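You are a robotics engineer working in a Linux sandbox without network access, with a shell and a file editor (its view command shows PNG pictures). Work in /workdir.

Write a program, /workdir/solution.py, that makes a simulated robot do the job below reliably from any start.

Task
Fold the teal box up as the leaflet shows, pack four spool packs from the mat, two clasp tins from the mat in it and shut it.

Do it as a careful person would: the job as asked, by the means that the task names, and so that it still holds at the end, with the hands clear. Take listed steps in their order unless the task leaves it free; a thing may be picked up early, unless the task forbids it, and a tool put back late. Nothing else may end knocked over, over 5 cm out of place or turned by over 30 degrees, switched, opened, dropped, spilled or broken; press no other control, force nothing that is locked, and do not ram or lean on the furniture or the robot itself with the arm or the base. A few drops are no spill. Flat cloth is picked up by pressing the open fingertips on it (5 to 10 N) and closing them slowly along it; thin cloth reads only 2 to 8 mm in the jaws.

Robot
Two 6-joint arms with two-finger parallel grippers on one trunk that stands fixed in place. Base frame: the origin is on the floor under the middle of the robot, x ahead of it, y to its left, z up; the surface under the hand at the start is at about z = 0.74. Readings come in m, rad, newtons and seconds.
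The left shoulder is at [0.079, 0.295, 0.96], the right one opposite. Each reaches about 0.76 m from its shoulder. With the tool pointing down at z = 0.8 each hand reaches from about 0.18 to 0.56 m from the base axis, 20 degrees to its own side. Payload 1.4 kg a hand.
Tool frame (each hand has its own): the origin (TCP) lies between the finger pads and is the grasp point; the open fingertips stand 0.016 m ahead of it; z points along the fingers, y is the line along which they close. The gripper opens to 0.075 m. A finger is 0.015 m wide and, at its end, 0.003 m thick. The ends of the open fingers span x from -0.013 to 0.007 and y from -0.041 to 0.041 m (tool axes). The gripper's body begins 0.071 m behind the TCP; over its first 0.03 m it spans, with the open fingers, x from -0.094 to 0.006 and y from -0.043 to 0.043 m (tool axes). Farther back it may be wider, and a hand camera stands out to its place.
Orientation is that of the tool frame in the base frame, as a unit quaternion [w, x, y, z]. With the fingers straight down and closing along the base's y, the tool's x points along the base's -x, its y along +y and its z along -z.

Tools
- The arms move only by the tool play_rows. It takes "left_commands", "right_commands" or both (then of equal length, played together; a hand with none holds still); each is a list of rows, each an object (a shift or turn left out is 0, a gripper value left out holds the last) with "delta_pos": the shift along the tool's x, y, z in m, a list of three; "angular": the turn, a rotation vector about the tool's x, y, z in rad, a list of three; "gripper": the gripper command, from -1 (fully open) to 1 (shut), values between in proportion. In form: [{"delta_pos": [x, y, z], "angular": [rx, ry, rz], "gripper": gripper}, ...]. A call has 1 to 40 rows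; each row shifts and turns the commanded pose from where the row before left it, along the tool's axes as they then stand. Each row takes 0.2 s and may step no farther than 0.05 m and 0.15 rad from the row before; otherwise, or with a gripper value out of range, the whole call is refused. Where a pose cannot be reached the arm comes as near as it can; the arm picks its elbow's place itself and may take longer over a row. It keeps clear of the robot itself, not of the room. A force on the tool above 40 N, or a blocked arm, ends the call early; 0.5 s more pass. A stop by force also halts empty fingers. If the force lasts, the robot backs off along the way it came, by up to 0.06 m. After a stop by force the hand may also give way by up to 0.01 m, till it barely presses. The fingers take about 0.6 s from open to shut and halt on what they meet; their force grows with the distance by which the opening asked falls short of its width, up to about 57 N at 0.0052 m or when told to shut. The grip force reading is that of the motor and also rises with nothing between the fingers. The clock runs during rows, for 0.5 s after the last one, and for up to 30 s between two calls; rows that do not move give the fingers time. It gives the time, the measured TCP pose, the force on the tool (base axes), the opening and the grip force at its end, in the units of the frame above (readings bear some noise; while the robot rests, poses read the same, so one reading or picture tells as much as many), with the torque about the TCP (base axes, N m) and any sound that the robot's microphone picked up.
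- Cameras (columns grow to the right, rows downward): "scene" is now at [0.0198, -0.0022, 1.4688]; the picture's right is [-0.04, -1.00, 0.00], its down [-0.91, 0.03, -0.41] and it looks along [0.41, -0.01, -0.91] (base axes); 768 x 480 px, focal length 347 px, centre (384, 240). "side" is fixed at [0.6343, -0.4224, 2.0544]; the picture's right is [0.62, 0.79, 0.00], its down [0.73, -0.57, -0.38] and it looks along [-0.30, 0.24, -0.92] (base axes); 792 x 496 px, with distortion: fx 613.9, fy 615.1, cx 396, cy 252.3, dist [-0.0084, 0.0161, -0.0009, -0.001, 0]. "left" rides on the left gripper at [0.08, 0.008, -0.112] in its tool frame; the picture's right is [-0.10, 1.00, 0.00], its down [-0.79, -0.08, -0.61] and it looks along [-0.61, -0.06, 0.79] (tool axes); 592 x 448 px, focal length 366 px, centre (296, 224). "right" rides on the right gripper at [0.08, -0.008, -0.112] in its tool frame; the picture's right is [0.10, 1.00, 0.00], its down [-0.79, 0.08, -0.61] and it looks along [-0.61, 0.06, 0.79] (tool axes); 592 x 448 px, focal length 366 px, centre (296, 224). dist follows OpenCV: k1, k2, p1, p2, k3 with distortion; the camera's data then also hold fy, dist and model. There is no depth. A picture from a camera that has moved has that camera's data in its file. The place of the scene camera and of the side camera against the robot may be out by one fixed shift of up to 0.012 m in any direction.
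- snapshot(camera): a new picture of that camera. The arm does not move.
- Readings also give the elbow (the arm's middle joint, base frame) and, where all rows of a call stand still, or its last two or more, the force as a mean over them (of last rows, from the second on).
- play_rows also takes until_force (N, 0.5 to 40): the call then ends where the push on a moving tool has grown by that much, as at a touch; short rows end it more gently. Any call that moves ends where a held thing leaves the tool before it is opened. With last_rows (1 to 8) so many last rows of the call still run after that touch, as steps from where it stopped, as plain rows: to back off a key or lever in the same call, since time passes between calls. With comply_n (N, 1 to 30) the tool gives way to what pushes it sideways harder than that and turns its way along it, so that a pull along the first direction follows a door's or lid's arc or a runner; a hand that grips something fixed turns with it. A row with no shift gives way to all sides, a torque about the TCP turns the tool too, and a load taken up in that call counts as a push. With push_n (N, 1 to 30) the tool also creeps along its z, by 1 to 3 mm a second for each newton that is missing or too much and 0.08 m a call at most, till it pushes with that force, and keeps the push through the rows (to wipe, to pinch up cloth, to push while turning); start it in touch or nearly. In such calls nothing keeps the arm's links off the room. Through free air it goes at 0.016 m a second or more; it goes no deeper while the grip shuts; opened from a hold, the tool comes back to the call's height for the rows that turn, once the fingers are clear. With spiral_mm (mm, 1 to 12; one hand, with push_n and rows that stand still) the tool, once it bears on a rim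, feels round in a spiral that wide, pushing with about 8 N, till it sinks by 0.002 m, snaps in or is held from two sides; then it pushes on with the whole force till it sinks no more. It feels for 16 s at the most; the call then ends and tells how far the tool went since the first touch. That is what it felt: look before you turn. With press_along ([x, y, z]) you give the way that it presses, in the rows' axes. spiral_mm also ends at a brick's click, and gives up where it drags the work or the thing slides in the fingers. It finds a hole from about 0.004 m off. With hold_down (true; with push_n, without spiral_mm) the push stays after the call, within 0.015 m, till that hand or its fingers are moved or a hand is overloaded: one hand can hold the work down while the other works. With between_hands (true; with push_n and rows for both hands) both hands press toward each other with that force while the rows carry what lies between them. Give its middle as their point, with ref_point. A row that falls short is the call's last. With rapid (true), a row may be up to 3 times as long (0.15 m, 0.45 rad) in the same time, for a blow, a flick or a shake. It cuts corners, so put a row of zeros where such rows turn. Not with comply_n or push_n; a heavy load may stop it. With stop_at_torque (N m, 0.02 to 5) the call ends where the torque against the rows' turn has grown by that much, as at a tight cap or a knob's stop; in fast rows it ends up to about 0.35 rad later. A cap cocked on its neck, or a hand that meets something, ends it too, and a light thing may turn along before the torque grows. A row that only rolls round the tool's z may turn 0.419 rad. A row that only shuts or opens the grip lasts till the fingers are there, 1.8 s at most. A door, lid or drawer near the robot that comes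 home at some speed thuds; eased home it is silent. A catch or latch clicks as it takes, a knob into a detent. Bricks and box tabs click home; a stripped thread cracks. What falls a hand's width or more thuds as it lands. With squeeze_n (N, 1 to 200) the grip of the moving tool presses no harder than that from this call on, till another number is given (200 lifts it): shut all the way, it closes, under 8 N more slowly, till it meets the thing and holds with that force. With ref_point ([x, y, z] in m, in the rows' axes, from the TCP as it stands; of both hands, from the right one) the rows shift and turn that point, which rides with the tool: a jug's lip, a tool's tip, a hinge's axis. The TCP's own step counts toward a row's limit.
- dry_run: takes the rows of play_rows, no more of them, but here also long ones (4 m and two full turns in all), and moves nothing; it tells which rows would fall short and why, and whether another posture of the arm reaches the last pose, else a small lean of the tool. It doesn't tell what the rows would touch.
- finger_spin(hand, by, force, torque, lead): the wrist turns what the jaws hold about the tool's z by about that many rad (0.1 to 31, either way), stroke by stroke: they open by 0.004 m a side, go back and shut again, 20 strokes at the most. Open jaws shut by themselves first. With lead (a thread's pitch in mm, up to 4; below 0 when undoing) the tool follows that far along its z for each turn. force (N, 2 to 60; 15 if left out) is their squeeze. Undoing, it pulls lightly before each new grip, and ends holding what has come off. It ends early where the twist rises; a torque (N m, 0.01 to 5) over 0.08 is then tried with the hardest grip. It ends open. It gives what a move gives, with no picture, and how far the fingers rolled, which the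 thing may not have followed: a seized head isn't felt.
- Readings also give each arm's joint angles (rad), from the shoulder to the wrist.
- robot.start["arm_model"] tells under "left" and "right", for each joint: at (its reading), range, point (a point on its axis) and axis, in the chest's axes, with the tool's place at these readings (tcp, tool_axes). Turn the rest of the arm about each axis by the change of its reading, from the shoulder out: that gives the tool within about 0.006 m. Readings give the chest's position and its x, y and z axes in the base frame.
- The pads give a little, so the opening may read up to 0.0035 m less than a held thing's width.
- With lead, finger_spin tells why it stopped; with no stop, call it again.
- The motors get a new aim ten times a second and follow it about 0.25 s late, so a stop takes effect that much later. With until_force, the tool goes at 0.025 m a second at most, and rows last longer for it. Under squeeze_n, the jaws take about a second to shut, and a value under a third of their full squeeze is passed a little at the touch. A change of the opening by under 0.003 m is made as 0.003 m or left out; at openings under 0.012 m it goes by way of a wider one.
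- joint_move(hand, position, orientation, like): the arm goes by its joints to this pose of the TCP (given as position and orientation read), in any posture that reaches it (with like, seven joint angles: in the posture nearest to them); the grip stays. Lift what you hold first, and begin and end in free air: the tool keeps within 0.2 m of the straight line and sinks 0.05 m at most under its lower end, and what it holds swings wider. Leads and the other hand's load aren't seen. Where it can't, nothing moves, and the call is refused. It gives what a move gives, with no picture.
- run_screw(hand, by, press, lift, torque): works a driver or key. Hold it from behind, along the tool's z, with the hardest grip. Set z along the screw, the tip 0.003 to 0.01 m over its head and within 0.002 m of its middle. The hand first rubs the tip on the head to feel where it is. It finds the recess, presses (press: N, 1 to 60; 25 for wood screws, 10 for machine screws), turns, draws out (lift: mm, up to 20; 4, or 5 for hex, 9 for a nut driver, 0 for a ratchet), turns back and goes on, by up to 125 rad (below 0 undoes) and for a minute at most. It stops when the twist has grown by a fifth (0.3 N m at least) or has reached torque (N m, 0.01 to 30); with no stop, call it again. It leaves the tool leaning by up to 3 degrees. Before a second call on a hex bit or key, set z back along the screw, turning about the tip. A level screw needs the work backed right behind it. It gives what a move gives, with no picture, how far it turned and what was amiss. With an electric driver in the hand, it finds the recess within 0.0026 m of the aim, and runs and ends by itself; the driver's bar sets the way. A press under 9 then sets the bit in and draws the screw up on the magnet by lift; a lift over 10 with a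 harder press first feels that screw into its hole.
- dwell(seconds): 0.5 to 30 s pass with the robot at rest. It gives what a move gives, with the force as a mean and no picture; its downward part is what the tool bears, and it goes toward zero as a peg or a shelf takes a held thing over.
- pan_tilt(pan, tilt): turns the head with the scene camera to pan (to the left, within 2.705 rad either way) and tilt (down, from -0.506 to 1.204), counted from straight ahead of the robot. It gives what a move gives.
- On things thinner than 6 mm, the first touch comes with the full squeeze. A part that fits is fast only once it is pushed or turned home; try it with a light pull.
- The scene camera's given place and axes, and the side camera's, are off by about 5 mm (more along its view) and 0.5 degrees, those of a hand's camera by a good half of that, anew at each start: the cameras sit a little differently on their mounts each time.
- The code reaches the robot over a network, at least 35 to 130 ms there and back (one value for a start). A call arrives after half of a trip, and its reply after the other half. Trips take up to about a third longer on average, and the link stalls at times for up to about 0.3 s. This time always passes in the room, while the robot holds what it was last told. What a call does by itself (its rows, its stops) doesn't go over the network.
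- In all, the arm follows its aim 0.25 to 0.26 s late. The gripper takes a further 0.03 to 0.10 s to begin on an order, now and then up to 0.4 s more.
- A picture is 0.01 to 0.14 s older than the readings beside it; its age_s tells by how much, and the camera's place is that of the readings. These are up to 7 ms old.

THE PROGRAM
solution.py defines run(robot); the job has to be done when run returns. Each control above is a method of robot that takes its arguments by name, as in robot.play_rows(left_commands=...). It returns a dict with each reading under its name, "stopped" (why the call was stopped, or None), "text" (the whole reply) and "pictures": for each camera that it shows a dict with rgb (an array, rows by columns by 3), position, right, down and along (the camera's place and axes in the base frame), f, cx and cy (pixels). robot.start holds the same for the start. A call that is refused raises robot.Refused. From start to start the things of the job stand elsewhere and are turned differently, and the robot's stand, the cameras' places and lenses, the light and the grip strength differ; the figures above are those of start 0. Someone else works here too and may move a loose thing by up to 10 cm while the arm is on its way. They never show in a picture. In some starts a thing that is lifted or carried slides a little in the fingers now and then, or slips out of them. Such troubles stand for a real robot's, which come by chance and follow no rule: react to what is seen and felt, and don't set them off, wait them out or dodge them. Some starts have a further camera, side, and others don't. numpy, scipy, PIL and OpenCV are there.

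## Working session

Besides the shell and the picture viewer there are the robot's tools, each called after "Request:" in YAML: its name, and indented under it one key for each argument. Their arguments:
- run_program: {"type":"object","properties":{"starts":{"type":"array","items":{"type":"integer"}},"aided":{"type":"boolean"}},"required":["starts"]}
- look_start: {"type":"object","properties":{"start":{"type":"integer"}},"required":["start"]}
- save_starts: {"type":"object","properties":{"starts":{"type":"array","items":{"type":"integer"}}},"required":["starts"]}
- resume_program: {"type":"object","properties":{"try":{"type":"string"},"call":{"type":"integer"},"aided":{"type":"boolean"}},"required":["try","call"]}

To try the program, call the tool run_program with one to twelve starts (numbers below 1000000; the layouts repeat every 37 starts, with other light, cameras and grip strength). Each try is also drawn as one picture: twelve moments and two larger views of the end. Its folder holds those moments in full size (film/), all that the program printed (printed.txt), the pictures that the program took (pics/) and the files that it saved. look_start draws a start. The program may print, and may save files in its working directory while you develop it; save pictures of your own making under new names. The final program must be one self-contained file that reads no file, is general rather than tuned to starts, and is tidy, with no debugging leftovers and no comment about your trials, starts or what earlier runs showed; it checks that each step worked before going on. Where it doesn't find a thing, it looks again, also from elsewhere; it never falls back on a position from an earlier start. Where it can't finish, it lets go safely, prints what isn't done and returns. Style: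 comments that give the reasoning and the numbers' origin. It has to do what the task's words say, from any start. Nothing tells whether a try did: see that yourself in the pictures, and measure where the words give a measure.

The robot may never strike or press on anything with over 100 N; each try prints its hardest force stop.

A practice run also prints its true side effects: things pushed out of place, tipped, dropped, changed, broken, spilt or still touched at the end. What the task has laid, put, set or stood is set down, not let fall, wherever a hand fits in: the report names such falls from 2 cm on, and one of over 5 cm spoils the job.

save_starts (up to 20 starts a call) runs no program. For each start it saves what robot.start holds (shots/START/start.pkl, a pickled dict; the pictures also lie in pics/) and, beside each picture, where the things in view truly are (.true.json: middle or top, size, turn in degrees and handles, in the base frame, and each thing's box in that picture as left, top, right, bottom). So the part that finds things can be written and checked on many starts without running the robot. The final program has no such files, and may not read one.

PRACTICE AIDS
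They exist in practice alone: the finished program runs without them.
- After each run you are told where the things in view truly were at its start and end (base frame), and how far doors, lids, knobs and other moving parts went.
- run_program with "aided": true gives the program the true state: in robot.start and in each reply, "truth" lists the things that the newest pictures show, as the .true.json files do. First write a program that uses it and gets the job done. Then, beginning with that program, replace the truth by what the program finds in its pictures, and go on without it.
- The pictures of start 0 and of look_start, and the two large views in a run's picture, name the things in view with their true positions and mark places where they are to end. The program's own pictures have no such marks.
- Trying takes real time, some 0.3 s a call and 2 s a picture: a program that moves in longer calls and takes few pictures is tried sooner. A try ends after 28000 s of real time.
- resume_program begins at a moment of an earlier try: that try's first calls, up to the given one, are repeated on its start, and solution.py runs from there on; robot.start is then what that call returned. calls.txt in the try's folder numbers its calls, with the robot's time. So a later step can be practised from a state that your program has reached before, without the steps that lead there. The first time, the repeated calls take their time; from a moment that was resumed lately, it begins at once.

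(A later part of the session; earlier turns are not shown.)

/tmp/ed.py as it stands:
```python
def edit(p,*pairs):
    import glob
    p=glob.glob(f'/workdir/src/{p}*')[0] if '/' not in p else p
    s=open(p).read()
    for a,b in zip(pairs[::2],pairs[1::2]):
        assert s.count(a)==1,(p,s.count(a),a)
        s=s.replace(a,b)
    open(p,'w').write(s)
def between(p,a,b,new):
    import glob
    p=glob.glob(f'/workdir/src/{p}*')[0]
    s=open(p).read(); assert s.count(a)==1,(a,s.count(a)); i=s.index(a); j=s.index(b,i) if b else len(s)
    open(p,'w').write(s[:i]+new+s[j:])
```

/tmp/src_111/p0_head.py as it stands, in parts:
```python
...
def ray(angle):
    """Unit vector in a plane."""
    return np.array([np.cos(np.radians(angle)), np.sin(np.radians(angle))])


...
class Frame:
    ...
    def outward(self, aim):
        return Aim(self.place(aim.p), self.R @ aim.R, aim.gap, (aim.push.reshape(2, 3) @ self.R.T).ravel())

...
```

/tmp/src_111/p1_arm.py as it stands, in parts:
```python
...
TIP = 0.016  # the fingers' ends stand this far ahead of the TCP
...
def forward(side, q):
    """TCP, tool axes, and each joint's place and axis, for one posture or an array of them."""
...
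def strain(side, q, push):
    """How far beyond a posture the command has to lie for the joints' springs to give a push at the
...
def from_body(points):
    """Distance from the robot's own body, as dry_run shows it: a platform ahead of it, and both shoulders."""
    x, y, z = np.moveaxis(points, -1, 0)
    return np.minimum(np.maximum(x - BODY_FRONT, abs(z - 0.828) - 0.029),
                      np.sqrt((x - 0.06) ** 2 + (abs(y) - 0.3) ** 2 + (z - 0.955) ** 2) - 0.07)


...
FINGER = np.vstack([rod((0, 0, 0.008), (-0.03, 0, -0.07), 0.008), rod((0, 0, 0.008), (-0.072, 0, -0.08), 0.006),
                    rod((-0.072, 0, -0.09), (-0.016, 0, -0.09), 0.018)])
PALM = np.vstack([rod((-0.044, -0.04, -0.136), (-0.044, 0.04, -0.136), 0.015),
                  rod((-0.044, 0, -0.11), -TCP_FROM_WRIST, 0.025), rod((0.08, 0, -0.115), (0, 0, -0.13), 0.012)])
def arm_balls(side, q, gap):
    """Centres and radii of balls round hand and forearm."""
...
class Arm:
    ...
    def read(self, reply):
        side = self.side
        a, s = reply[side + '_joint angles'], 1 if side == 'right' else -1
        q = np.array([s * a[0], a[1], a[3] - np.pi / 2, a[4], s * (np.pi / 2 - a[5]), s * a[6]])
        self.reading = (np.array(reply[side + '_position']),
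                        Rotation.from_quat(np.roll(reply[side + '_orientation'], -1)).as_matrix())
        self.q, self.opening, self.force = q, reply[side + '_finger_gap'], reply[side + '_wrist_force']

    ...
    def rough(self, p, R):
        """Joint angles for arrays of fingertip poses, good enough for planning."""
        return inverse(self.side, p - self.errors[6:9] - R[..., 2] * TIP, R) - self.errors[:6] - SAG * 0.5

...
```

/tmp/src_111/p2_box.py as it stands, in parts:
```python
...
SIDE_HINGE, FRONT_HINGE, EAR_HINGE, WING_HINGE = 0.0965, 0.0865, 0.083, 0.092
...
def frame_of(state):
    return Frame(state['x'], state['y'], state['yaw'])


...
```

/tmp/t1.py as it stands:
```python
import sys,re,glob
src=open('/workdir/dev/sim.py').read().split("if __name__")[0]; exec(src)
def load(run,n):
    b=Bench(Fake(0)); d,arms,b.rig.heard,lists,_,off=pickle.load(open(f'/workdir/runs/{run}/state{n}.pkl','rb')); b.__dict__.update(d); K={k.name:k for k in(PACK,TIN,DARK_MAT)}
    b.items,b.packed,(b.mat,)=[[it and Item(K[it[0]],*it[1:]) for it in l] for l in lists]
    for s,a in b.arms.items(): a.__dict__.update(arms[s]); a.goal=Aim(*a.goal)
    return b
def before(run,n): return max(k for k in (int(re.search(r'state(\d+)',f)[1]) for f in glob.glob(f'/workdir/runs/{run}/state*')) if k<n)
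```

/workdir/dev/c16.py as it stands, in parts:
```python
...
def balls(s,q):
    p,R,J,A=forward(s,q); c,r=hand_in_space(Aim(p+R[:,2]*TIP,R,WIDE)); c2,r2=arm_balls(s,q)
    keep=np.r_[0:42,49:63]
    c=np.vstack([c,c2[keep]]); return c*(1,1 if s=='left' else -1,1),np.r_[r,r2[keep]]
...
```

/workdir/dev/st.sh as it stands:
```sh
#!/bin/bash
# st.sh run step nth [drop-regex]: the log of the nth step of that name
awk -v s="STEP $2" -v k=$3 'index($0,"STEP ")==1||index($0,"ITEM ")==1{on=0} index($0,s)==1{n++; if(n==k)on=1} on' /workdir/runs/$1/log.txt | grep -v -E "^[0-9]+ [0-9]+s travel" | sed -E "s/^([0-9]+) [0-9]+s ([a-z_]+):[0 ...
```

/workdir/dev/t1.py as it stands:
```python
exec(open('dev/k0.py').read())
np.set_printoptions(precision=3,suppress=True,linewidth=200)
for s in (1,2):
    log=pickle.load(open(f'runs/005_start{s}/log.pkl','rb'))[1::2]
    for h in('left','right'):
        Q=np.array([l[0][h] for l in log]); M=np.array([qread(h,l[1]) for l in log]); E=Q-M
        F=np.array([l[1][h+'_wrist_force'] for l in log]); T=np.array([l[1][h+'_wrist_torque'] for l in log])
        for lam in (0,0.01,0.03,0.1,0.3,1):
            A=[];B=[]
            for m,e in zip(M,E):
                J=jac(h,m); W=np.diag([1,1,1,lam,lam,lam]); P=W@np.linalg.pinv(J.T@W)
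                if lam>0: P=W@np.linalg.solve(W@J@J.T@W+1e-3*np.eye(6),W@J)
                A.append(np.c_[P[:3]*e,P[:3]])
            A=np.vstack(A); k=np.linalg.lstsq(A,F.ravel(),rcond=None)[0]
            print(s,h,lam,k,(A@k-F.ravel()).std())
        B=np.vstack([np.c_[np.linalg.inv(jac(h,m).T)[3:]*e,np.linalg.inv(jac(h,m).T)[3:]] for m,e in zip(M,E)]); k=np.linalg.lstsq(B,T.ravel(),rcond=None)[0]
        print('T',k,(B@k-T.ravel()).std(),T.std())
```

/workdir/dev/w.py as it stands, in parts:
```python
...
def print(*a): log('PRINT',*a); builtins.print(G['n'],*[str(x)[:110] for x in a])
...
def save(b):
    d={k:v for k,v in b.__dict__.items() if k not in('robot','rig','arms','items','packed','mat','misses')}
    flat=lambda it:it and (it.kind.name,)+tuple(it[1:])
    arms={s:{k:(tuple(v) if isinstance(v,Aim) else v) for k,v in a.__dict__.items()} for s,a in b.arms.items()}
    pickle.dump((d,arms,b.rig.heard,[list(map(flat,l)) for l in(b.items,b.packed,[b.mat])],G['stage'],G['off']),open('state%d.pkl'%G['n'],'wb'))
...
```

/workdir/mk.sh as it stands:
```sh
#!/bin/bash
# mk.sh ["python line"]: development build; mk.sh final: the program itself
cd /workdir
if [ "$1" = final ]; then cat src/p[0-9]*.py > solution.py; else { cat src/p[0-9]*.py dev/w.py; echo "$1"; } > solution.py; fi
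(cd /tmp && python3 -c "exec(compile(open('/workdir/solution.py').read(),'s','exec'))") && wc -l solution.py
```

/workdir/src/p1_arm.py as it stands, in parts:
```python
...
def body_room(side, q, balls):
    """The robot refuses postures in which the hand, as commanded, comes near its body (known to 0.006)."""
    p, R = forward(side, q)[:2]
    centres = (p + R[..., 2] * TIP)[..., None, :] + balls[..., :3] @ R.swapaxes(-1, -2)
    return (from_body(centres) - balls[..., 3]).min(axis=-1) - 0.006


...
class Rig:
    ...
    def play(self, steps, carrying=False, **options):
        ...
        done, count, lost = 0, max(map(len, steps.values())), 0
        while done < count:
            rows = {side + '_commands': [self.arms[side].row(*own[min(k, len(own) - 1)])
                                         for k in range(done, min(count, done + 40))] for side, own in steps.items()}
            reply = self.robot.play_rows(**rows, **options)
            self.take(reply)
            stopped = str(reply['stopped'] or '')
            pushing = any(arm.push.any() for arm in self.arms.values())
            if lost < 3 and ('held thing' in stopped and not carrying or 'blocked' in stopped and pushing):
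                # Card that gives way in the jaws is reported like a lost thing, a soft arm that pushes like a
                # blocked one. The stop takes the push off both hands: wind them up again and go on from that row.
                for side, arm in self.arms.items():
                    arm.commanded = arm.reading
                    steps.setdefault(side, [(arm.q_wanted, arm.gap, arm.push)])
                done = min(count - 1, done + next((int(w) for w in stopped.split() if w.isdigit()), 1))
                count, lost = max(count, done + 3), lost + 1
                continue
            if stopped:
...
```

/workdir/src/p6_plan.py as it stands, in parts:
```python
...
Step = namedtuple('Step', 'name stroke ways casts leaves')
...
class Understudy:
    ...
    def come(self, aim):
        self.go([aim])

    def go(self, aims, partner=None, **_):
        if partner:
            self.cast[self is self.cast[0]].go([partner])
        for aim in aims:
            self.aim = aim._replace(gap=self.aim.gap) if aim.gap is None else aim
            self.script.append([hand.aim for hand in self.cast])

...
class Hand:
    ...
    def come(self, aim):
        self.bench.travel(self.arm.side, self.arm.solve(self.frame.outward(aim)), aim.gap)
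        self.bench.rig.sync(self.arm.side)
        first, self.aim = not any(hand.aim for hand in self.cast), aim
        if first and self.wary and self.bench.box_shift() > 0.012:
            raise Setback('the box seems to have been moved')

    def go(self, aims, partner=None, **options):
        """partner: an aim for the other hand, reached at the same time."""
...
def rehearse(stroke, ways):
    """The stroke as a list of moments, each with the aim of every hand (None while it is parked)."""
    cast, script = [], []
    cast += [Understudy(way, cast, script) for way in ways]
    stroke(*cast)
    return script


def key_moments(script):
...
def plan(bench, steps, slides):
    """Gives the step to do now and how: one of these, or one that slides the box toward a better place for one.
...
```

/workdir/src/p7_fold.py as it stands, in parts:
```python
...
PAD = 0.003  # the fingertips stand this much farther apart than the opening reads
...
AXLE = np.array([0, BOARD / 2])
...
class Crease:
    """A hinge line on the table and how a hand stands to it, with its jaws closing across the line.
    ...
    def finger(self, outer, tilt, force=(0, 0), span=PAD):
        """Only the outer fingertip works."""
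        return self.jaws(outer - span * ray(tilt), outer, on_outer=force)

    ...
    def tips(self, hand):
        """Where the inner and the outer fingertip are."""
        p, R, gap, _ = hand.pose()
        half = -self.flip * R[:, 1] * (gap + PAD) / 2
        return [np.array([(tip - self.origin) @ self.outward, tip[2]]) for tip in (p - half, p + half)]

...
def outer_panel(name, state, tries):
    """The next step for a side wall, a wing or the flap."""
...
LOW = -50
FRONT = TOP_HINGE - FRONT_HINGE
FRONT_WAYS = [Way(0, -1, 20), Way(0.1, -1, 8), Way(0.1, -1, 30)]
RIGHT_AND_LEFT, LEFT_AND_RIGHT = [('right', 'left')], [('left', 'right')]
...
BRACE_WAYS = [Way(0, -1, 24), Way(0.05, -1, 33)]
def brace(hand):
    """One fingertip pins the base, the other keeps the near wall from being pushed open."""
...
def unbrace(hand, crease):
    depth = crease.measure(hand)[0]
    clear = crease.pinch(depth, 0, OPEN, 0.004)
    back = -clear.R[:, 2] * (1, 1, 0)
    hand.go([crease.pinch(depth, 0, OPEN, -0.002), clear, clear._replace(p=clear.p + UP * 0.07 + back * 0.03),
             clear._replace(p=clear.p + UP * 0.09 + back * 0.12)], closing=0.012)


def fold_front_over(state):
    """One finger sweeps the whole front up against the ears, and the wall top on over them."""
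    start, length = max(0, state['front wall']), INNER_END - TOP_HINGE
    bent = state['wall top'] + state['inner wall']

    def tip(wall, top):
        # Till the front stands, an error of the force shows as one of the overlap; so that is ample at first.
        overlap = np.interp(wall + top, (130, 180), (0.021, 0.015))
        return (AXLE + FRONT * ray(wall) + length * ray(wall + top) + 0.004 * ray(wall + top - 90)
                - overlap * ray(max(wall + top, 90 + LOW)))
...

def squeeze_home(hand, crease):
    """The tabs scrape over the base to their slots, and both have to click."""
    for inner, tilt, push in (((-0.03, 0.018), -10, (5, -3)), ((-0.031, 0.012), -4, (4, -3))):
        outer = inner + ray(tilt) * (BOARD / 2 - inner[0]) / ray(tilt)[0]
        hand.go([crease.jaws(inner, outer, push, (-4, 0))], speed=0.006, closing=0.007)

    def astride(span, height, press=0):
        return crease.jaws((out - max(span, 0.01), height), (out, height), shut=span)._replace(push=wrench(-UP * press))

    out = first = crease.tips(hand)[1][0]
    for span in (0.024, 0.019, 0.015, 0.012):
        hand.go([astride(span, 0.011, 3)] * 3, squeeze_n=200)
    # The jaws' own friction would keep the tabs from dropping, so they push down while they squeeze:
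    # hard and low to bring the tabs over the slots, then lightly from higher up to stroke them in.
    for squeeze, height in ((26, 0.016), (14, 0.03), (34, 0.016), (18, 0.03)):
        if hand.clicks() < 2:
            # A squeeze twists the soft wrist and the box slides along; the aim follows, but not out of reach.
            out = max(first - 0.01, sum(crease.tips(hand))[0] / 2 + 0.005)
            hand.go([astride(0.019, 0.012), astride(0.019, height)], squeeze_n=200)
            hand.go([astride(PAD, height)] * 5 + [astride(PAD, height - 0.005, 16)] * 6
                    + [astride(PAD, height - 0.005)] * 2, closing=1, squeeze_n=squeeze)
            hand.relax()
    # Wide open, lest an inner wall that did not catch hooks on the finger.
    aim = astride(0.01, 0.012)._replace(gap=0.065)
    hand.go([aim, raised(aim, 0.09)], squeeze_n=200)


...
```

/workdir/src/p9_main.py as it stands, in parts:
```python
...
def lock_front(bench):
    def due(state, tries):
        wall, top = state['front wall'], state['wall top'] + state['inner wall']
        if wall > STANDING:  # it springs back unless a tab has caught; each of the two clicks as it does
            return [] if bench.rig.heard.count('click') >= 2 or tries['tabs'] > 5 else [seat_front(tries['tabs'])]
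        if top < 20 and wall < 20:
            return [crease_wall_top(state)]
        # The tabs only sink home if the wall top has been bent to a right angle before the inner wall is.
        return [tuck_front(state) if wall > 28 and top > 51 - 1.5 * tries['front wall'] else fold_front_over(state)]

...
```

View /workdir/runs/111_start1011/film.png

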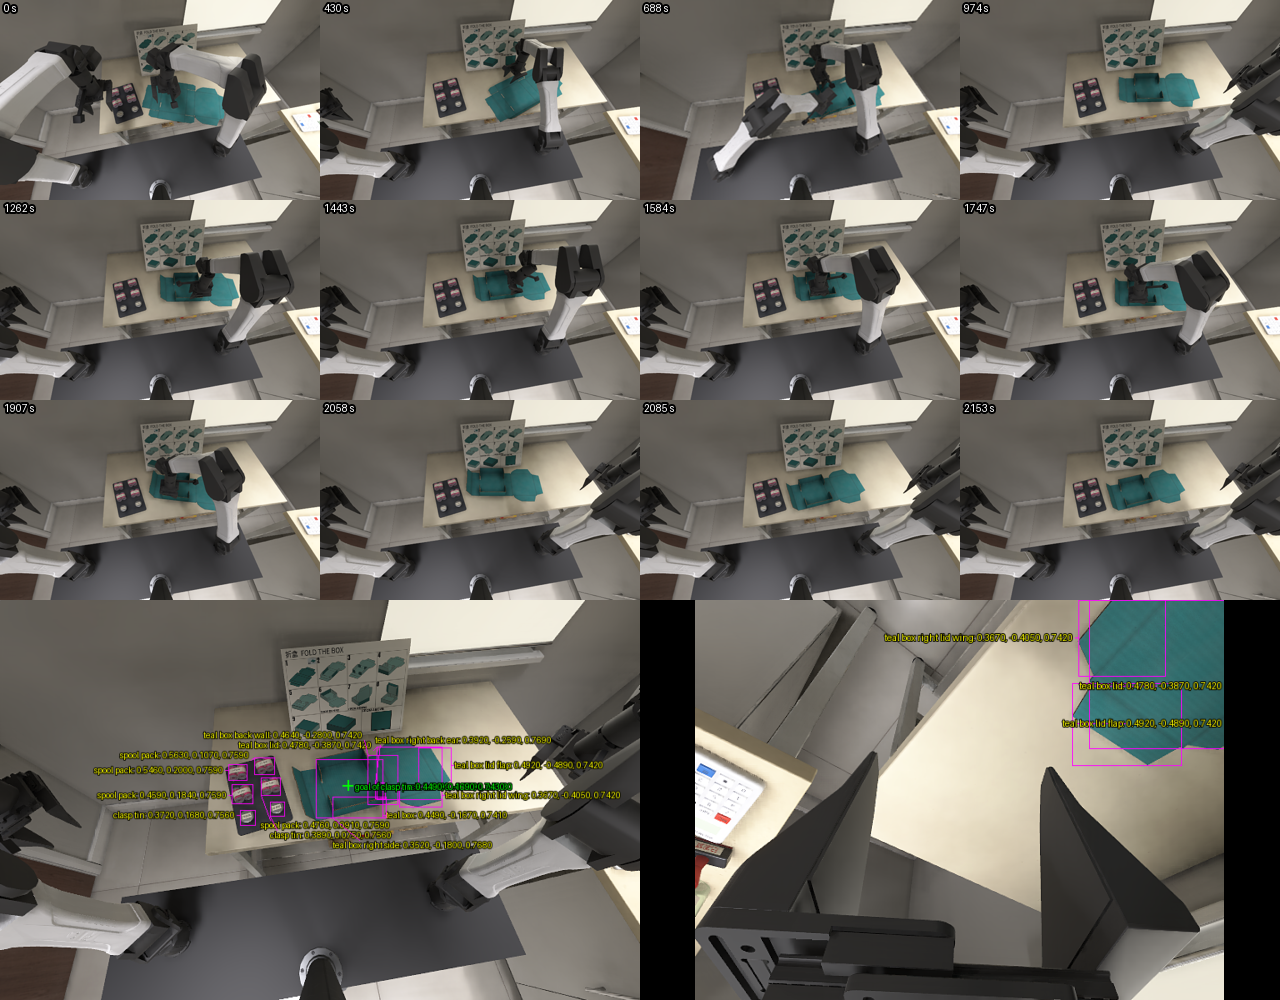

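```bash
cd /workdir && W=150 dev/st.sh 111_start1008 "far wall" 6 | head -14; grep -h "PRINT.*robot's body" runs/111_*/log.txt | cut -c1-200; grep -B3 -m1 "PRINT far wing" runs/111_start1006/log.txt | cut -c1-200;  grep -B4 -m2 "PRINT spool" runs/111_start1005/log.txt | cut -c1-200
cat > /tmp/t22.py <<'EOF'
exec(open('/tmp/t1.py').read())
def show(run,n,name,side,flip,lean):
    b=load(run,n); step=outer_panel(name,b.box,0); arm=b.arms[side]
    way=[w for w in step.ways[0] if (w.flip,w.lean)==(flip,lean)][0]
    sc=rehearse(step.stroke,[way]); print(run,n,name,b.box[name])
    for k in key_moments(sc):
        p,R,gap,push=frame_of(b.box).outward(sc[k][0]); q=arm.rough(p,R); out=[]
        for off in (strain(side,q,push)[0],arm.errors[:6]):
            c,r=arm_balls(side,q+off,gap); d=from_body(c)-r; n0=len(PALM)+2*len(FINGER)
            out+=['hand %.0f arm %.0f (%d %s)'%(d[:n0].min()*1e3,d[n0:].min()*1e3,d[n0:].argmin(),np.round(c[n0+d[n0:].argmin()],2))]
        print(k,np.round(q,2),*out)
show('111_start1008',190,'far wall','right',1,30)
show('111_start1008',253,'far wall','right',1,0)
EOF
python3 /tmp/t22.py
```

```text
STEP far wall m=1.74 s=0.96 r+1,30
194 take_upright R(96 3 27) e(-1 3 -1) g0.0/41 F(-1 0 3) 
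195    ! stopped in row 16 (right hand): the arm was blocked (forearm on the robot's body); the commanded pose is now the measured one None
196    ! stopped in row 2 (right hand): the arm was blocked (forearm on the robot's body); the commanded pose is now the measured one None
197    ! stopped in row 2 (right hand): the arm was blocked (forearm on the robot's body); the commanded pose is now the measured one None
198    ! stopped in row 2 (right hand): the arm was blocked (forearm on the robot's body); the commanded pose is now the measured one None
198 overbend R(70 -1 10) e(0 0 0) g0.0/41 F(-1 1 -3) L(178 648 270) e(0 0 0) g57.7/0 F(0 0 0) 
PRINT far wall: stopped in row 2 (right hand): the arm was blocked (forearm on the robot's body); the commanded pose is now the measured one
199 back_off R(82 1 31) e(12 1 21) g54.5/0 F(1 -4 15) 
200 back_off R(41 -21 41) e(0 -1 2) g55.4/0 F(2 3 -7) 
201 back_off R(32 -25 94) e(-2 0 1) g55.4/0 F(-0 4 -6) 
206 LOOK [297 -200 19] | err  
PRINT spool pack: right hand out of reach, approached as far as the arm can: row 5 (row 5: the arm would meet the robot's body; short by 0.008 m and 0.0 rad)
PRINT spool pack: right hand out of reach, approached as far as the arm can: row 3 (row 3: the arm would meet the robot's body; short by 0.005 m and 0.0 rad)
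PRINT spool pack: right hand out of reach, approached as far as the arm can: row 5 (row 5: the arm would meet the robot's body; short by 0.006 m and 0.0 rad)
PRINT far wing: right hand out of reach, approached as far as the arm can: row 15 (row 15: the arm would meet the robot's body; short by 0.016 m and 0.017 rad)
PRINT far wing: right hand out of reach, approached as far as the arm can: row 15 (row 15: the arm would meet the robot's body; short by 0.006 m and 0.052 rad)
PRINT far wall: stopped in row 2 (right hand): the arm was blocked (forearm on the robot's body); the commanded pose is now the measured one
PRINT far wall: right hand out of reach, approached as far as the arm can: row 1 (row 1: the arm would meet the robot's body; short by 0.02 m and 0.035 rad)
PRINT far wall: right hand out of reach, approached as far as the arm can: row 1 (row 1: the arm would meet the robot's body; short by 0.005 m and 0.017 rad)
457 1253s travel:1073<come:1254 R(89 -235 71) e(-3 1 -0) g45.3/0 F(-10 -0 1) 
460 1257s take_upright:1644<stroke:1672 R(91 -236 24) e(-1 0 0) g2.1/60 F(0 -1 5) 
463 1262s overbend:1618<stroke:1673 R(76 -237 13) e(0 1 1) g2.1/60 F(0 0 4) 
PRINT far wing: right hand out of reach, approached as far as the arm can: row 15 (row 15: the arm would meet the robot's body; short by 0.016 m and 0.017 rad)
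   est [('s', 417, 307, 94), ('s', 340, 204, 92), ('s', 428, 216, 103), ('s', 281, 40, 90), ('c', 516, 228, 97), ('c', 504, 320, 98)]
ITEM spool pack right 0 s=0.54 [ 0.281  0.04  90.     0.   ] 0.0 -> [ 0.463 -0.136 16.028  0.003] -73.97204646287287
502 1463s travel:1073<move_item:2299 R(-89 165 87) e(-3 2 -0) g75.1/0 F(-0 -1 4) 
507 1467s lower:2279<move_item:2307 R(-86 169 52) e(2 -1 1) g75.1/0 F(0 1 1) 
PRINT spool pack: right hand out of reach, approached as far as the arm can: row 5 (row 5: the arm would meet the robot's body; short by 0.008 m and 0.0 rad)
--
ITEM spool pack right 0 s=0.46 [ 0.281  0.04  90.     0.   ] 0.0 -> [ 0.463 -0.136 16.014  0.003] -73.98597532907391
516 1495s travel:1073<move_item:2299 R(-88 163 85) e(-2 0 -2) g75.1/0 F(1 0 3) 
519 1497s lower:2279<move_item:2307 R(-88 169 44) e(-0 -0 1) g75.1/0 F(1 0 4) 
522 1500s lower:2282<move_item:2307 R(-87 170 41) e(1 -0 1) g75.1/0 F(1 0 0) 
PRINT spool pack: right hand out of reach, approached as far as the arm can: row 3 (row 3: the arm would meet the robot's body; short by 0.005 m and 0.0 rad)
111_start1008 190 far wall 64.94188602760832
0 [ 0.23  0.6   0.1   1.05  0.51 -1.63] hand 199 arm 163 (7 [ 0.22 -0.26  1.18]) hand 215 arm 162 (7 [ 0.22 -0.26  1.18])
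1 [ 0.23  0.7   0.17  0.88  0.51 -1.63] hand 199 arm 164 (7 [ 0.24 -0.26  1.16]) hand 215 arm 164 (7 [ 0.24 -0.26  1.17])
3 [ 0.23  0.7   0.17  0.88  0.51 -1.63] hand 204 arm 164 (7 [ 0.25 -0.26  1.16]) hand 217 arm 164 (7 [ 0.24 -0.26  1.17])
5 [ 0.22  0.57  0.42  0.6   0.53 -1.64] hand 174 arm 158 (12 [ 0.37 -0.23  1.03]) hand 188 arm 156 (12 [ 0.37 -0.23  1.04])
7 [ 0.21  0.47  0.64  0.31  0.55 -1.65] hand 146 arm 124 (12 [ 0.33 -0.24  1.03]) hand 162 arm 133 (12 [ 0.33 -0.24  1.04])
9 [ 0.19  0.43  0.85 -0.01  0.57 -1.66] hand 121 arm 96 (14 [ 0.31 -0.25  0.98]) hand 139 arm 96 (14 [ 0.31 -0.25  0.99])
11 [ 0.18  0.46  1.02 -0.38  0.6  -1.66] hand 100 arm 58 (14 [ 0.27 -0.26  0.96]) hand 118 arm 58 (14 [ 0.27 -0.26  0.96])
13 [ 0.16  0.6   1.15 -0.83  0.63 -1.66] hand 84 arm 25 (14 [ 0.24 -0.27  0.92]) hand 102 arm 24 (14 [ 0.24 -0.27  0.93])
15 [ 0.15  0.86  1.22 -1.33  0.67 -1.64] hand 73 arm -4 (14 [ 0.21 -0.28  0.89]) hand 83 arm -4 (14 [ 0.21 -0.28  0.89])
42 [ 0.19  0.43  0.89 -0.1   0.58 -1.66] hand 118 arm 87 (14 [ 0.3  -0.25  0.98]) hand 133 arm 86 (14 [ 0.3  -0.25  0.98])
43 [ 0.23  0.69  0.17  0.89  0.51 -1.63] hand 205 arm 164 (7 [ 0.24 -0.26  1.16]) hand 217 arm 164 (7 [ 0.24 -0.26  1.17])
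45 [ 0.23  0.6   0.1   1.05  0.51 -1.63] hand 202 arm 163 (7 [ 0.22 -0.26  1.18]) hand 217 arm 162 (7 [ 0.22 -0.26  1.18])
111_start1008 253 far wall 66.00236673948545
0 [ 0.34  0.69 -0.05  1.06 -0.01 -1.33] hand 226 arm 164 (7 [ 0.24 -0.24  1.16]) hand 237 arm 164 (7 [ 0.23 -0.24  1.17])
1 [ 0.34  0.78  0.02  0.9  -0.01 -1.33] hand 225 arm 165 (7 [ 0.25 -0.23  1.15]) hand 237 arm 165 (7 [ 0.25 -0.23  1.15])
3 [ 0.34  0.78  0.02  0.9  -0.01 -1.33] hand 223 arm 165 (7 [ 0.26 -0.23  1.14]) hand 237 arm 165 (7 [ 0.25 -0.23  1.15])
5 [ 0.36  0.64  0.29  0.6  -0.05 -1.32] hand 192 arm 154 (11 [ 0.35 -0.19  1.06]) hand 207 arm 163 (7 [ 0.22 -0.24  1.17])
7 [ 0.38  0.54  0.52  0.3  -0.08 -1.31] hand 164 arm 127 (12 [ 0.34 -0.19  1.03]) hand 180 arm 133 (12 [ 0.34 -0.19  1.04])
9 [ 0.4   0.49  0.73 -0.02 -0.13 -1.3 ] hand 139 arm 105 (14 [ 0.32 -0.19  0.98]) hand 156 arm 105 (14 [ 0.32 -0.19  0.99])
11 [ 0.42  0.51  0.91 -0.39 -0.18 -1.31] hand 117 arm 67 (14 [ 0.28 -0.2   0.95]) hand 135 arm 67 (14 [ 0.28 -0.2   0.96])
13 [ 0.45  0.63  1.04 -0.79 -0.23 -1.32] hand 101 arm 34 (14 [ 0.25 -0.21  0.92]) hand 111 arm 34 (14 [ 0.25 -0.21  0.93])
15 [ 0.47  0.84  1.1  -1.24 -0.28 -1.34] hand 83 arm 7 (14 [ 0.22 -0.22  0.88]) hand 91 arm 7 (14 [ 0.22 -0.22  0.89])
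42 [ 0.4   0.49  0.78 -0.11 -0.14 -1.3 ] hand 136 arm 95 (14 [ 0.31 -0.19  0.97]) hand 150 arm 95 (14 [ 0.31 -0.19  0.98])
43 [ 0.34  0.77  0.02  0.91 -0.01 -1.33] hand 225 arm 165 (7 [ 0.25 -0.23  1.15]) hand 237 arm 165 (7 [ 0.25 -0.23  1.15])
45 [ 0.34  0.69 -0.05  1.06 -0.01 -1.33] hand 226 arm 164 (7 [ 0.24 -0.24  1.16]) hand 237 arm 164 (7 [ 0.23 -0.24  1.17])
```

```bash
cd /workdir && exec 2>&1; grep -ho "was blocked[^;]*;" runs/10[4-9]*/log.txt runs/11*/log.txt | sort | uniq -c; python3 - <<'EOF'
exec(open('/tmp/ed.py').read())
edit('p1','''    """The robot refuses postures in which the hand, as commanded, comes near its body (known to 0.006)."""
    p, R = forward(side, q)[:2]
    centres = (p + R[..., 2] * TIP)[..., None, :] + balls[..., :3] @ R.swapaxes(-1, -2)
    return (from_body(centres) - balls[..., 3]).min(axis=-1) - 0.006
''','''    """How far the hand's balls and the forearm's end stay from the robot's body, which is known to 0.006."""
    p, R, joints, _ = forward(side, q)
    centres = (p + R[..., 2] * TIP)[..., None, :] + balls[..., :3] @ R.swapaxes(-1, -2)
    return np.minimum((from_body(centres) - balls[..., 3]).min(axis=-1), from_body(joints[..., 3, :]) - 0.06) - 0.006
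''','''            if lost < 3 and ('held thing' in stopped and not carrying or 'blocked' in stopped and pushing):
''','''            lagging = pushing and 'blocked' in stopped and 'robot' not in stopped
            if lost < 3 and (lagging or 'held thing' in stopped and not carrying):
''')
edit('p7','''def fold_front_over(state):
''','''def raise_front_wall(state):
    """For a front wall whose crease is so stiff that the wall top gives instead: the finger pushes
    only 0.013 from the wall top's hinge, and partly along the card, as far as friction allows."""
    start, bent = max(0, state['front wall']), max(45, state['wall top'] + state['inner wall'])

    def tip(wall, top):
        return AXLE + FRONT * ray(wall) + 0.013 * ray(wall + top) + 0.004 * ray(wall + top - 90)

    def stroke(hand, helper):
        crease = Crease((0.014, FRONT_HINGE), (0, 1), FRONT, hand.way)

        def pushing(point, force=(0, 0)):
            return crease.finger(point, LOW, force, 0.07)

        braced = brace(helper)
        hand.come(pushing(tip(start, bent) + (0.085, 0.08)))
        hand.go([pushing(tip(start, bent) + shift) for shift in ((0.065, 0.02), (0.045, 0), (0, 0))], speed=0.012)
        last, top, trim = start, bent + 12, np.zeros(2)
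        # The force has a lever of 0.053 on the front wall's crease.
        for goal, force in ((start + 6, 5), (start + 20, 5), (55, 4.5), (72, 4.5), (88, 4.5)):
            hand.go([pushing(tip(wall, top), force * ray(wall + top + 75) + trim)
                     for wall in np.linspace(last, goal, 5)[1:]])
            last, trim = goal, np.clip(trim + 80 * (tip(goal, top) - crease.tips(hand)[1]), -2, 2)
        hand.go([hand.aim] * 15)
        hand.go([pushing(tip(70, bent + 6), 2 * ray(200)), pushing(tip(50, bent)),
                 pushing(tip(50, bent) + (0.05, 0.04))])
        unbrace(helper, braced)

    return Step('front wall', stroke, [FRONT_WAYS, BRACE_WAYS], LEFT_AND_RIGHT, {'front wall': 50})


def fold_front_over(state):
''')
edit('p9','''        # The tabs only sink''','''        if wall <= 28 and tries['front wall'] % 2:
            return [raise_front_wall(state)]
        # The tabs only sink''')
EOF
./mk.sh final; python3 /tmp/unused.py
W=135 dev/st.sh 111_start1000 "inner wall" 1 | grep -v brace | sed -E 's/ R\([^)]*\) e\([^)]*\) g[^ ]* F\([^)]*\)//; s/\(left hand\): the held thing left the tool; the commanded pose is now the measured one/HELD/; s/squeeze_home/sq/' | head -16
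for s in 1000 1001 1002 1003 1004 1005 1006 1007 1008 1009 1010; do dev/st.sh 111_start$s "inner wall" 1 | grep -v "brace\|!" | sed -n '4,7p' | sed -E 's/ R\([^)]*\) e\([^)]*\) g[^ ]* F\([^)]*\)//; s/F\([^)]*\)//; s/^[0-9]+ //; s/L\([^)]*\)//' | tr '\n' ' '; echo; done; grep -A12 -m1 "^62[0-9].*carry" runs/111_start1008/log.txt | cut -c1-170
```

```text
      8 was blocked (forearm on the robot's body);
     15 was blocked (hand on something outside);
     23 was blocked (hand on the other arm);
      4 was blocked;
2528 solution.py
unused run
STEP inner wall m=2.06 s=1.05 l-1,30/r-1,24 FW=90 wt=83 iw=97
357 L(-2 88 55) e(-2 -0 0) g74.9/0 F(-8 4 4) 
358 L(-2 75 68) e(-2 -1 -4) g74.9/0 F(-2 4 -3) 
359 L(-2 68 72) e(-2 1 -3) g74.9/0 F(-8 9 4) 
360 L(1 74 68) e(1 0 3) g50.0/1 F(0 3 4) 
361 L(1 70 63) e(1 -4 7) g46.2/1 F(-5 8 1) 
362 L(2 68 56) e(2 -4 7) g46.2/1 F(-2 8 1) 
363 L(0 67 46) e(0 -3 4) g43.4/1 F(-4 5 4) 
364 lag82/24 L(-4 71 32) e(-4 2 -4) g42.7/2 F(-5 5 9) 
365 lag74/22 L(-7 70 21) e(-7 0 -10) g38.8/2 F(-5 4 7) 
366 L(-12 70 12) e(-12 -2 -14) g31.8/1 F(-7 3 5) 
369 sq L(-12 76 7) e(-12 3 -9) g27.3/2 F(-12 6 2) 
370 sq L(-6 73 6) e(-6 1 -5) g26.9/17 F(-10 8 15) 
371 sq L(-5 71 8) e(-5 -4 -3) g23.1/20 F(-12 8 3) 
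372 sq L(-4 72 8) e(-4 -6 -3) g17.1/12 F(5 -4 -0) 
373    ! stopped in row 3 HELD None
 e(-2 1 -3) g74.9/0    e(1 0 3) g50.0/1    e(1 -4 7) g46.2/1    e(2 -4 7) g46.2/1   
 e(-2 1 0) g75.1/0    e(-5 -0 -4) g49.7/0    e(-5 -3 -1) g45.9/1    e(-4 -3 1) g45.9/1   
 e(-1 1 3) g75.0/0    e(-2 0 -0) g50.1/1    e(-2 -4 2) g46.2/1    e(-1 -4 2) g46.2/1   
 e(-3 1 1) g75.0/0    e(0 -4 5) g49.7/0    e(-1 -5 6) g45.8/1    e(-2 -6 7) g45.8/0   
 e(-3 1 0) g75.0/0    e(-1 -2 1) g49.7/0    e(-2 -3 1) g46.0/1    e(-2 -4 2) g46.0/1   
 e(-4 1 -0) g75.1/0    e(1 -2 2) g49.6/0    e(-2 -4 3) g45.8/1    e(-2 -4 2) g45.8/1   
 e(-3 0 -7) g75.0/0    e(0 -1 5) g49.9/1    e(2 -4 8) g46.0/2    e(3 -4 8) g46.0/1   
 e(-6 2 -1) g75.1/0    e(-0 -2 5) g50.0/0    e(-1 -4 5) g45.9/0    e(0 -5 5) g45.9/0   
 e(-1 2 0) g75.0/0    e(0 -0 3) g52.4/1    e(-1 -2 3) g46.5/1    e(-1 -3 3) g46.5/0   
 e(-2 2 -1) g75.0/0    e(2 0 3) g50.2/1    e(-3 -3 3) g46.5/1    e(-1 -2 3) g46.5/1   
 e(-4 2 -2) g75.0/0    e(0 -1 3) g49.8/1    e(-2 -3 3) g45.9/1    e(-0 -3 4) g46.1/1   
```

```bash
cd /workdir && grep -H -A1 "! .*was blocked (hand" runs/10[7-9]*/log.txt runs/11*/log.txt | grep -v "^--" | sed -E 's/; the commanded.*//; s/runs.//; s/.log.txt//' | cut -c1-150 | head -30;  for s in 1000 1001 1002 1003 1004 1005 1006 1007 1008 1009 1010; do dev/st.sh 111_start$s "inner wall" 1 | grep -v "brace\|!" | sed -n '8,14p' | sed -E 's/ R\([^)]*\) e\([^)]*\) g[^ ]* F\([^)]*\)//; s/F\([^)]*\)//; s/^[0-9]+ //; s/L\([^)]*\)//; s/lag[0-9/]*//; s/squeeze_home//; s/ +/ /g; s/g[0-9.]*\//\//' | tr -d '\n'; echo; done; dev/st.sh 111_start1000 "inner wall" 1 | tail -12 | cut -c1-100
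```

```text
107_start41:361    ! stopped in row 5 (left hand): the arm was blocked (hand on something outside)
107_start41:362    ! stopped in row 3 (left hand): the arm was blocked (hand on something outside)
107_start41:363    ! stopped in row 3 (left hand): the arm was blocked (hand on something outside)
107_start41:364    ! stopped in row 3 (left hand): the arm was blocked (hand on something outside)
107_start41-364 1056s stroke:1820<perform:2262 L(13 140 68) e(0 0 0) g52.1/1 F(-1 -0 -0) R(-77 -36 4) e(0 0 0) g49.9/0 F(-1 -0 5) [403 -350 -1] fW=90 
108_start58:310    ! stopped in row 16 (left hand): the arm was blocked (hand on something outside)
108_start58:311    ! stopped in row 3 (left hand): the arm was blocked (hand on something outside)
108_start58-312 863s stroke:1832<perform:2301 lag105/26 L(17 25 77) e(3 -3 10) g51.2/0 F(-5 5 12) R(-76 -33 5) e(-2 2 4) g53.8/0 F(-1 1 20) [428 -317 
111_start1008:141    ! stopped in row 4 (right hand): the arm was blocked (hand on something outside)
111_start1008-142 388s lift:1611<stroke:1668 lag75/22 R(125 29 19) e(-6 29 3) g44.8/0 F(-5 6 15) L(66 643 268) e(-5 5 8) g57.7/0 F(5 2 3) 
 e(0 -3 4) /1  e(-4 2 -4) /2  e(-7 0 -10) /2  e(-12 -2 -14) /1  e(-12 3 -9) /2  e(-6 1 -5) /17  e(-5 -4 -3) /20 
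 e(-2 -2 -0) /1  e(-1 1 0) /2  e(-1 -1 3) /2  e(-1 -0 -2) /2  e(-1 0 0) /1  e(-1 1 2) /1  e(2 -7 2) /12 
 e(-1 -3 2) /0  e(0 2 -3) /2  e(-0 -2 -0) /2  e(-0 -2 -0) /2  e(-0 -2 4) /1  e(1 -1 4) /1  e(2 -10 3) /21 
 e(-3 -5 -2) /1  e(-3 -2 -2) /2  e(-4 -1 -1) /1  e(-4 -4 -3) /2  e(-8 0 -2) /2  e(-7 1 0) /2  e(-3 -12 1) /18 
 e(-1 -3 2) /0  e(-1 2 -3) /2  e(-2 -2 1) /2  e(-2 -2 2) /3  e(-1 -2 6) /2  e(-1 -2 7) /2  e(1 -8 6) /19 
 e(-1 -3 -1) /0  e(-1 1 -0) /2  e(-1 -0 2) /2  e(-0 -2 4) /2  e(-1 -1 5) /2  e(-1 0 2) /2  e(1 -8 3) /19 
 e(0 -4 0) /1  e(0 1 0) /2  e(-1 -2 -2) /3  e(-4 -3 -6) /3  e(-13 3 -9) /5  e(-5 2 -4) /5  e(-4 -4 -4) /0 
 e(0 -4 0) /1  e(-1 1 -2) /2  e(-2 -1 -0) /2  e(-2 -2 -2) /2  e(-4 4 -3) /1  e(-3 3 -1) /2  e(1 -8 2) /13 
 e(1 -2 2) /0  e(-1 1 -1) /2  e(-1 -0 3) /2  e(-0 -1 3) /2  e(-1 1 4) /2  e(-1 3 4) /2  e(2 -6 4) /20 
 e(-2 -2 0) /0  e(-2 3 -2) /2  e(-2 -0 1) /1  e(-2 -0 3) /3  e(-1 -0 7) /2  e(-0 -0 7) /2  e(1 -4 6) /20 
 e(-0 -3 2) /1  e(-1 0 -3) /2  e(-1 -1 1) /2  e(-1 -2 2) /2  e(-1 -2 4) /2  e(0 -2 4) /1  e(5 -10 3) /18 
374 squeeze_home L(-3 76 8) e(-3 -4 -3) g11.9/1 F(8 -6 -1) R(-126 -391 259) e(0 0 0) g74.9/0 F(2 1 -
375 squeeze_home L(-2 76 9) e(-2 -5 -2) g10.1/12 F(12 -9 0) 
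376 squeeze_home L(2 73 17) e(2 1 1) g17.1/0 F(2 -0 -4) 
377 squeeze_home L(-1 75 15) e(-1 -1 4) g8.8/25 F(-5 2 5) 
378 squeeze_home L(4 71 33) e(4 0 3) g15.7/0 F(3 -0 -3) 
379 squeeze_home L(1 74 31) e(1 -1 6) g8.8/28 F(-7 2 6) 
380 squeeze_home L(2 69 21) e(2 -0 5) g15.4/0 F(3 -1 -3) 
381 squeeze_home L(1 73 19) e(1 -1 8) g8.8/39 F(-10 5 6) 
382 squeeze_home L(3 68 35) e(3 -0 5) g16.4/0 F(5 -3 -4) 
383 squeeze_home L(1 72 32) e(1 -1 7) g8.8/23 F(-7 3 6) 
384 squeeze_home L(2 77 103) e(2 4 1) g64.8/0 F(0 0 -4) 
387 LOOK [454 -189 -18] FW=52 wt=76 iw=40 | err  
```

```bash
cd /workdir && exec 2>&1; python3 - <<'EOF'
exec(open('/tmp/ed.py').read())
edit('p1','''            lagging = pushing and 'blocked' in stopped and 'robot' not in stopped
''','''            lagging = pushing and 'blocked' in stopped and not ('body' in stopped or 'other arm' in stopped)
''')
edit('p7','''        last, top, trim = start, bent + 12, np.zeros(2)
        # The force has a lever of 0.053 on the front wall's crease.
        for goal, force in ((start + 6, 5), (start + 20, 5), (55, 4.5), (72, 4.5), (88, 4.5)):
            hand.go([pushing(tip(wall, top), force * ray(wall + top + 75) + trim)
''','''        last, top, trim = start, bent + 17, np.zeros(2)
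        # The force has a lever of 0.05 on the front wall's crease: 0.35 N m to break it, then 0.25.
        for goal, force in ((start + 4, 7), (start + 18, 6), (52, 5), (70, 5), (87, 5)):
            hand.go([pushing(tip(wall, top), force * ray(wall + top + 70) + trim)
''')
EOF
./mk.sh final; python3 /tmp/unused.py
cat > /tmp/t23.py <<'EOF'
exec(open('/tmp/t1.py').read())
for n in (351,377,464):
    b=load('111_start1011',n); st=raise_front_wall(b.box)
    s,c=plan(b,[st],0); print(n,s.name,np.round(c[:2],2),c.cast,[w[:3] for w in c.ways])
sc=rehearse(st.stroke,[w[0] for w in st.ways])
for k in key_moments(sc):
    a=sc[k][0]
    if a: print(k,np.round((a.p+ a.R[:,1]*-(-1)*(a.gap+PAD)/2)*1e3),np.round((a.p- a.R[:,1]*(a.gap+PAD)/2)*1e3),np.round(a.push[:3],1))
for n in (190,253):
    b=load('111_start1008',n); s,c=plan(b,[outer_panel('far wall',b.box,0)],0); print(n,s.name,np.round(c[:2],2),c.cast,[w[:3] for w in c.ways],s.leaves)
EOF
python3 /tmp/t23.py
grep -B3 -A3 "! .*row 27" runs/111_start1008/log.txt | cut -c1-160; grep -B4 -A2 "! .*row 18" runs/111_start1008/log.txt | cut -c1-160
python3 - <<'EOF'
from PIL import Image
import glob
ims=[Image.open(sorted(glob.glob(f'/workdir/runs/111_start{s}/film/*'))[-1]) for s in range(1000,1012)]
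w,h=ims[0].size; print(w,h)
M=Image.new('RGB',(4*400,3*300))
for k,im in enumerate(ims): M.paste(im.crop((int(w*.3),int(h*.2),int(w*.8),int(h*.8))).resize((400,300)),(k%4*400,k//4*300))
M.save('/workdir/view/ends111.png')
EOF
(python3 dev/sim.py 9 3 5 > /tmp/sim_a.txt 2>&1 &) ; python3 dev/sim.py 13 14 15 ; sleep 10; cat /tmp/sim_a.txt
```

```text
2528 solution.py
unused run
351 front wall [1.11 1.75] ('left', 'right') [(0, -1, 20), (0, -1, 24)]
377 front wall [1.11 1.75] ('left', 'right') [(0, -1, 20), (0, -1, 24)]
464 front wall [1.03 1.21] ('left', 'right') [(0, -1, 20), (0, -1, 24)]
5 [ 14. 236.  91.] [ 14. 191. 145.] [0. 0. 0.]
6 [ 14. 216.  31.] [ 14. 171.  85.] [0. 0. 0.]
7 [ 14. 196.  11.] [ 14. 151.  65.] [0. 0. 0.]
8 [ 14. 151.  11.] [ 14. 106.  65.] [0. 0. 0.]
9 [ 14. 148.  15.] [ 14. 103.  69.] [ 0.  -5.3  4.6]
15 [ 14. 143.  29.] [14. 98. 83.] [ 0.  -5.3  2.8]
17 [ 14. 136.  40.] [14. 91. 94.] [ 0.  -4.8  1.4]
19 [ 14. 124.  52.] [ 14.  79. 106.] [ 0.  -5.   0.1]
21 [ 14. 112.  59.] [ 14.  67. 113.] [ 0.  -4.9 -1. ]
24 [14. 98. 63.] [ 14.  53. 117.] [ 0.  -4.5 -2.1]
27 [14. 84. 64.] [ 14.  39. 118.] [ 0.  -4.  -3.1]
44 [ 14. 101.  64.] [ 14.  56. 118.] [ 0.  -1.9 -0.7]
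45 [ 14. 123.  56.] [ 14.  78. 109.] [0. 0. 0.]
46 [ 14. 173.  96.] [ 14. 128. 149.] [0. 0. 0.]
47 [ 14. 173.  96.] [ 14. 128. 149.] [0. 0. 0.]
49 [ 14. 173.  96.] [ 14. 128. 149.] [0. 0. 0.]
50 [ 14. 173.  96.] [ 14. 128. 149.] [0. 0. 0.]
190 carry [1.15 2.75] ('right',) [(0.0, 1, 0)] {'x': np.float64(0.34857189819681184), 'y': np.float64(-0.16499999999999976), 'yaw': np.float64(0.0)}
253 carry [1.15 2.84] ('right',) [(0.0, 1, 0)] {'x': np.float64(0.36357189819681185), 'y': np.float64(-0.2149999999999998), 'yaw': np.float64(0.0)}
626 1817s travel:1073<park:1081 R(46 -526 260) e(-1 0 -1) g39.9/0 F(1 0 -4) 
628 LOOK [467 -68 -33] fW=90 nW=90 ffe=90 nfe=90 fbe=90 nbe=90 FW=90 wt=83 iw=97 fg=89 ng=25 | err  | items 6 0 ov 0.98 8s/2644s
STEP carry m=0.55 s=0.48 r+1,22 [304 -365 16] 
629    ! stopped in row 27 (right hand): the arm was blocked; the commanded pose is now the measured one None
629 1827s travel:1073<come:1254 R(51 -48 32) e(0 0 0) g37.0/0 F(3 4 -3) 
PRINT carry: stopped in row 27 (right hand): the arm was blocked; the commanded pose is now the measured one
630 1830s back_off:1097<perform:2337 R(68 -31 75) e(18 16 43) g74.9/0 F(-9 -8 -0) 
658 1906s erect:1630<stroke:1670 R(-112 -255 10) e(2 1 0) g56.7/0 F(-1 -1 3) 
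659 1908s erect:1632<stroke:1670 R(-112 -252 3) e(4 4 2) g56.7/0 F(2 3 7) 
660 1912s erect:1638<stroke:1670 R(-99 -262 27) e(-7 -6 5) g2.5/21 F(-2 -0 1) 
661 1921s overbend:1618<erect:1639 R(-108 -197 8) e(-36 59 -5) g2.7/21 F(4 -9 4) 
662    ! stopped in row 18 (right hand): the arm was blocked; the commanded pose is now the measured one None
662 1926s overbend:1619<erect:1639 R(-100 -255 90) e(0 0 0) g40.5/0 F(-0 8 -2) 
PRINT near wing: stopped in row 18 (right hand): the arm was blocked; the commanded pose is now the measured one
640 400
13 ok edge 0.319 steps,slides,relays [27, 11, 5] worst (0.62, 'far back ear') bad 0 rows 6613 cpu 53
14 ok edge 0.282 steps,slides,relays [27, 8, 2] worst (0.66, 'far back ear') bad 0 rows 5996 cpu 63
near wall: the left hand cannot reach [ 0.281 -0.125  0.754]
15 ok edge 0.228 steps,slides,relays [28, 8, 2] worst (0.8, 'far wall') bad 0 rows 6297 cpu 47
9 ok edge 0.233 steps,slides,relays [27, 10, 2] worst (0.62, 'far back ear') bad 0 rows 6198 cpu 63
3 ok edge 0.199 steps,slides,relays [28, 11, 2] worst (0.81, 'far back ear') bad 0 rows 6424 cpu 43
5 ok edge 0.238 steps,slides,relays [27, 9, 1] worst (0.92, 'near wall') bad 0 rows 5973 cpu 44
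```

```bash
cd /workdir; wc -l solution.py; python3 -c "import ast;ast.parse(open('solution.py').read());print('ok')"; grep -n "CAP\|log.txt\|open(" solution.py | head
```

```text
2528 solution.py
ok
```

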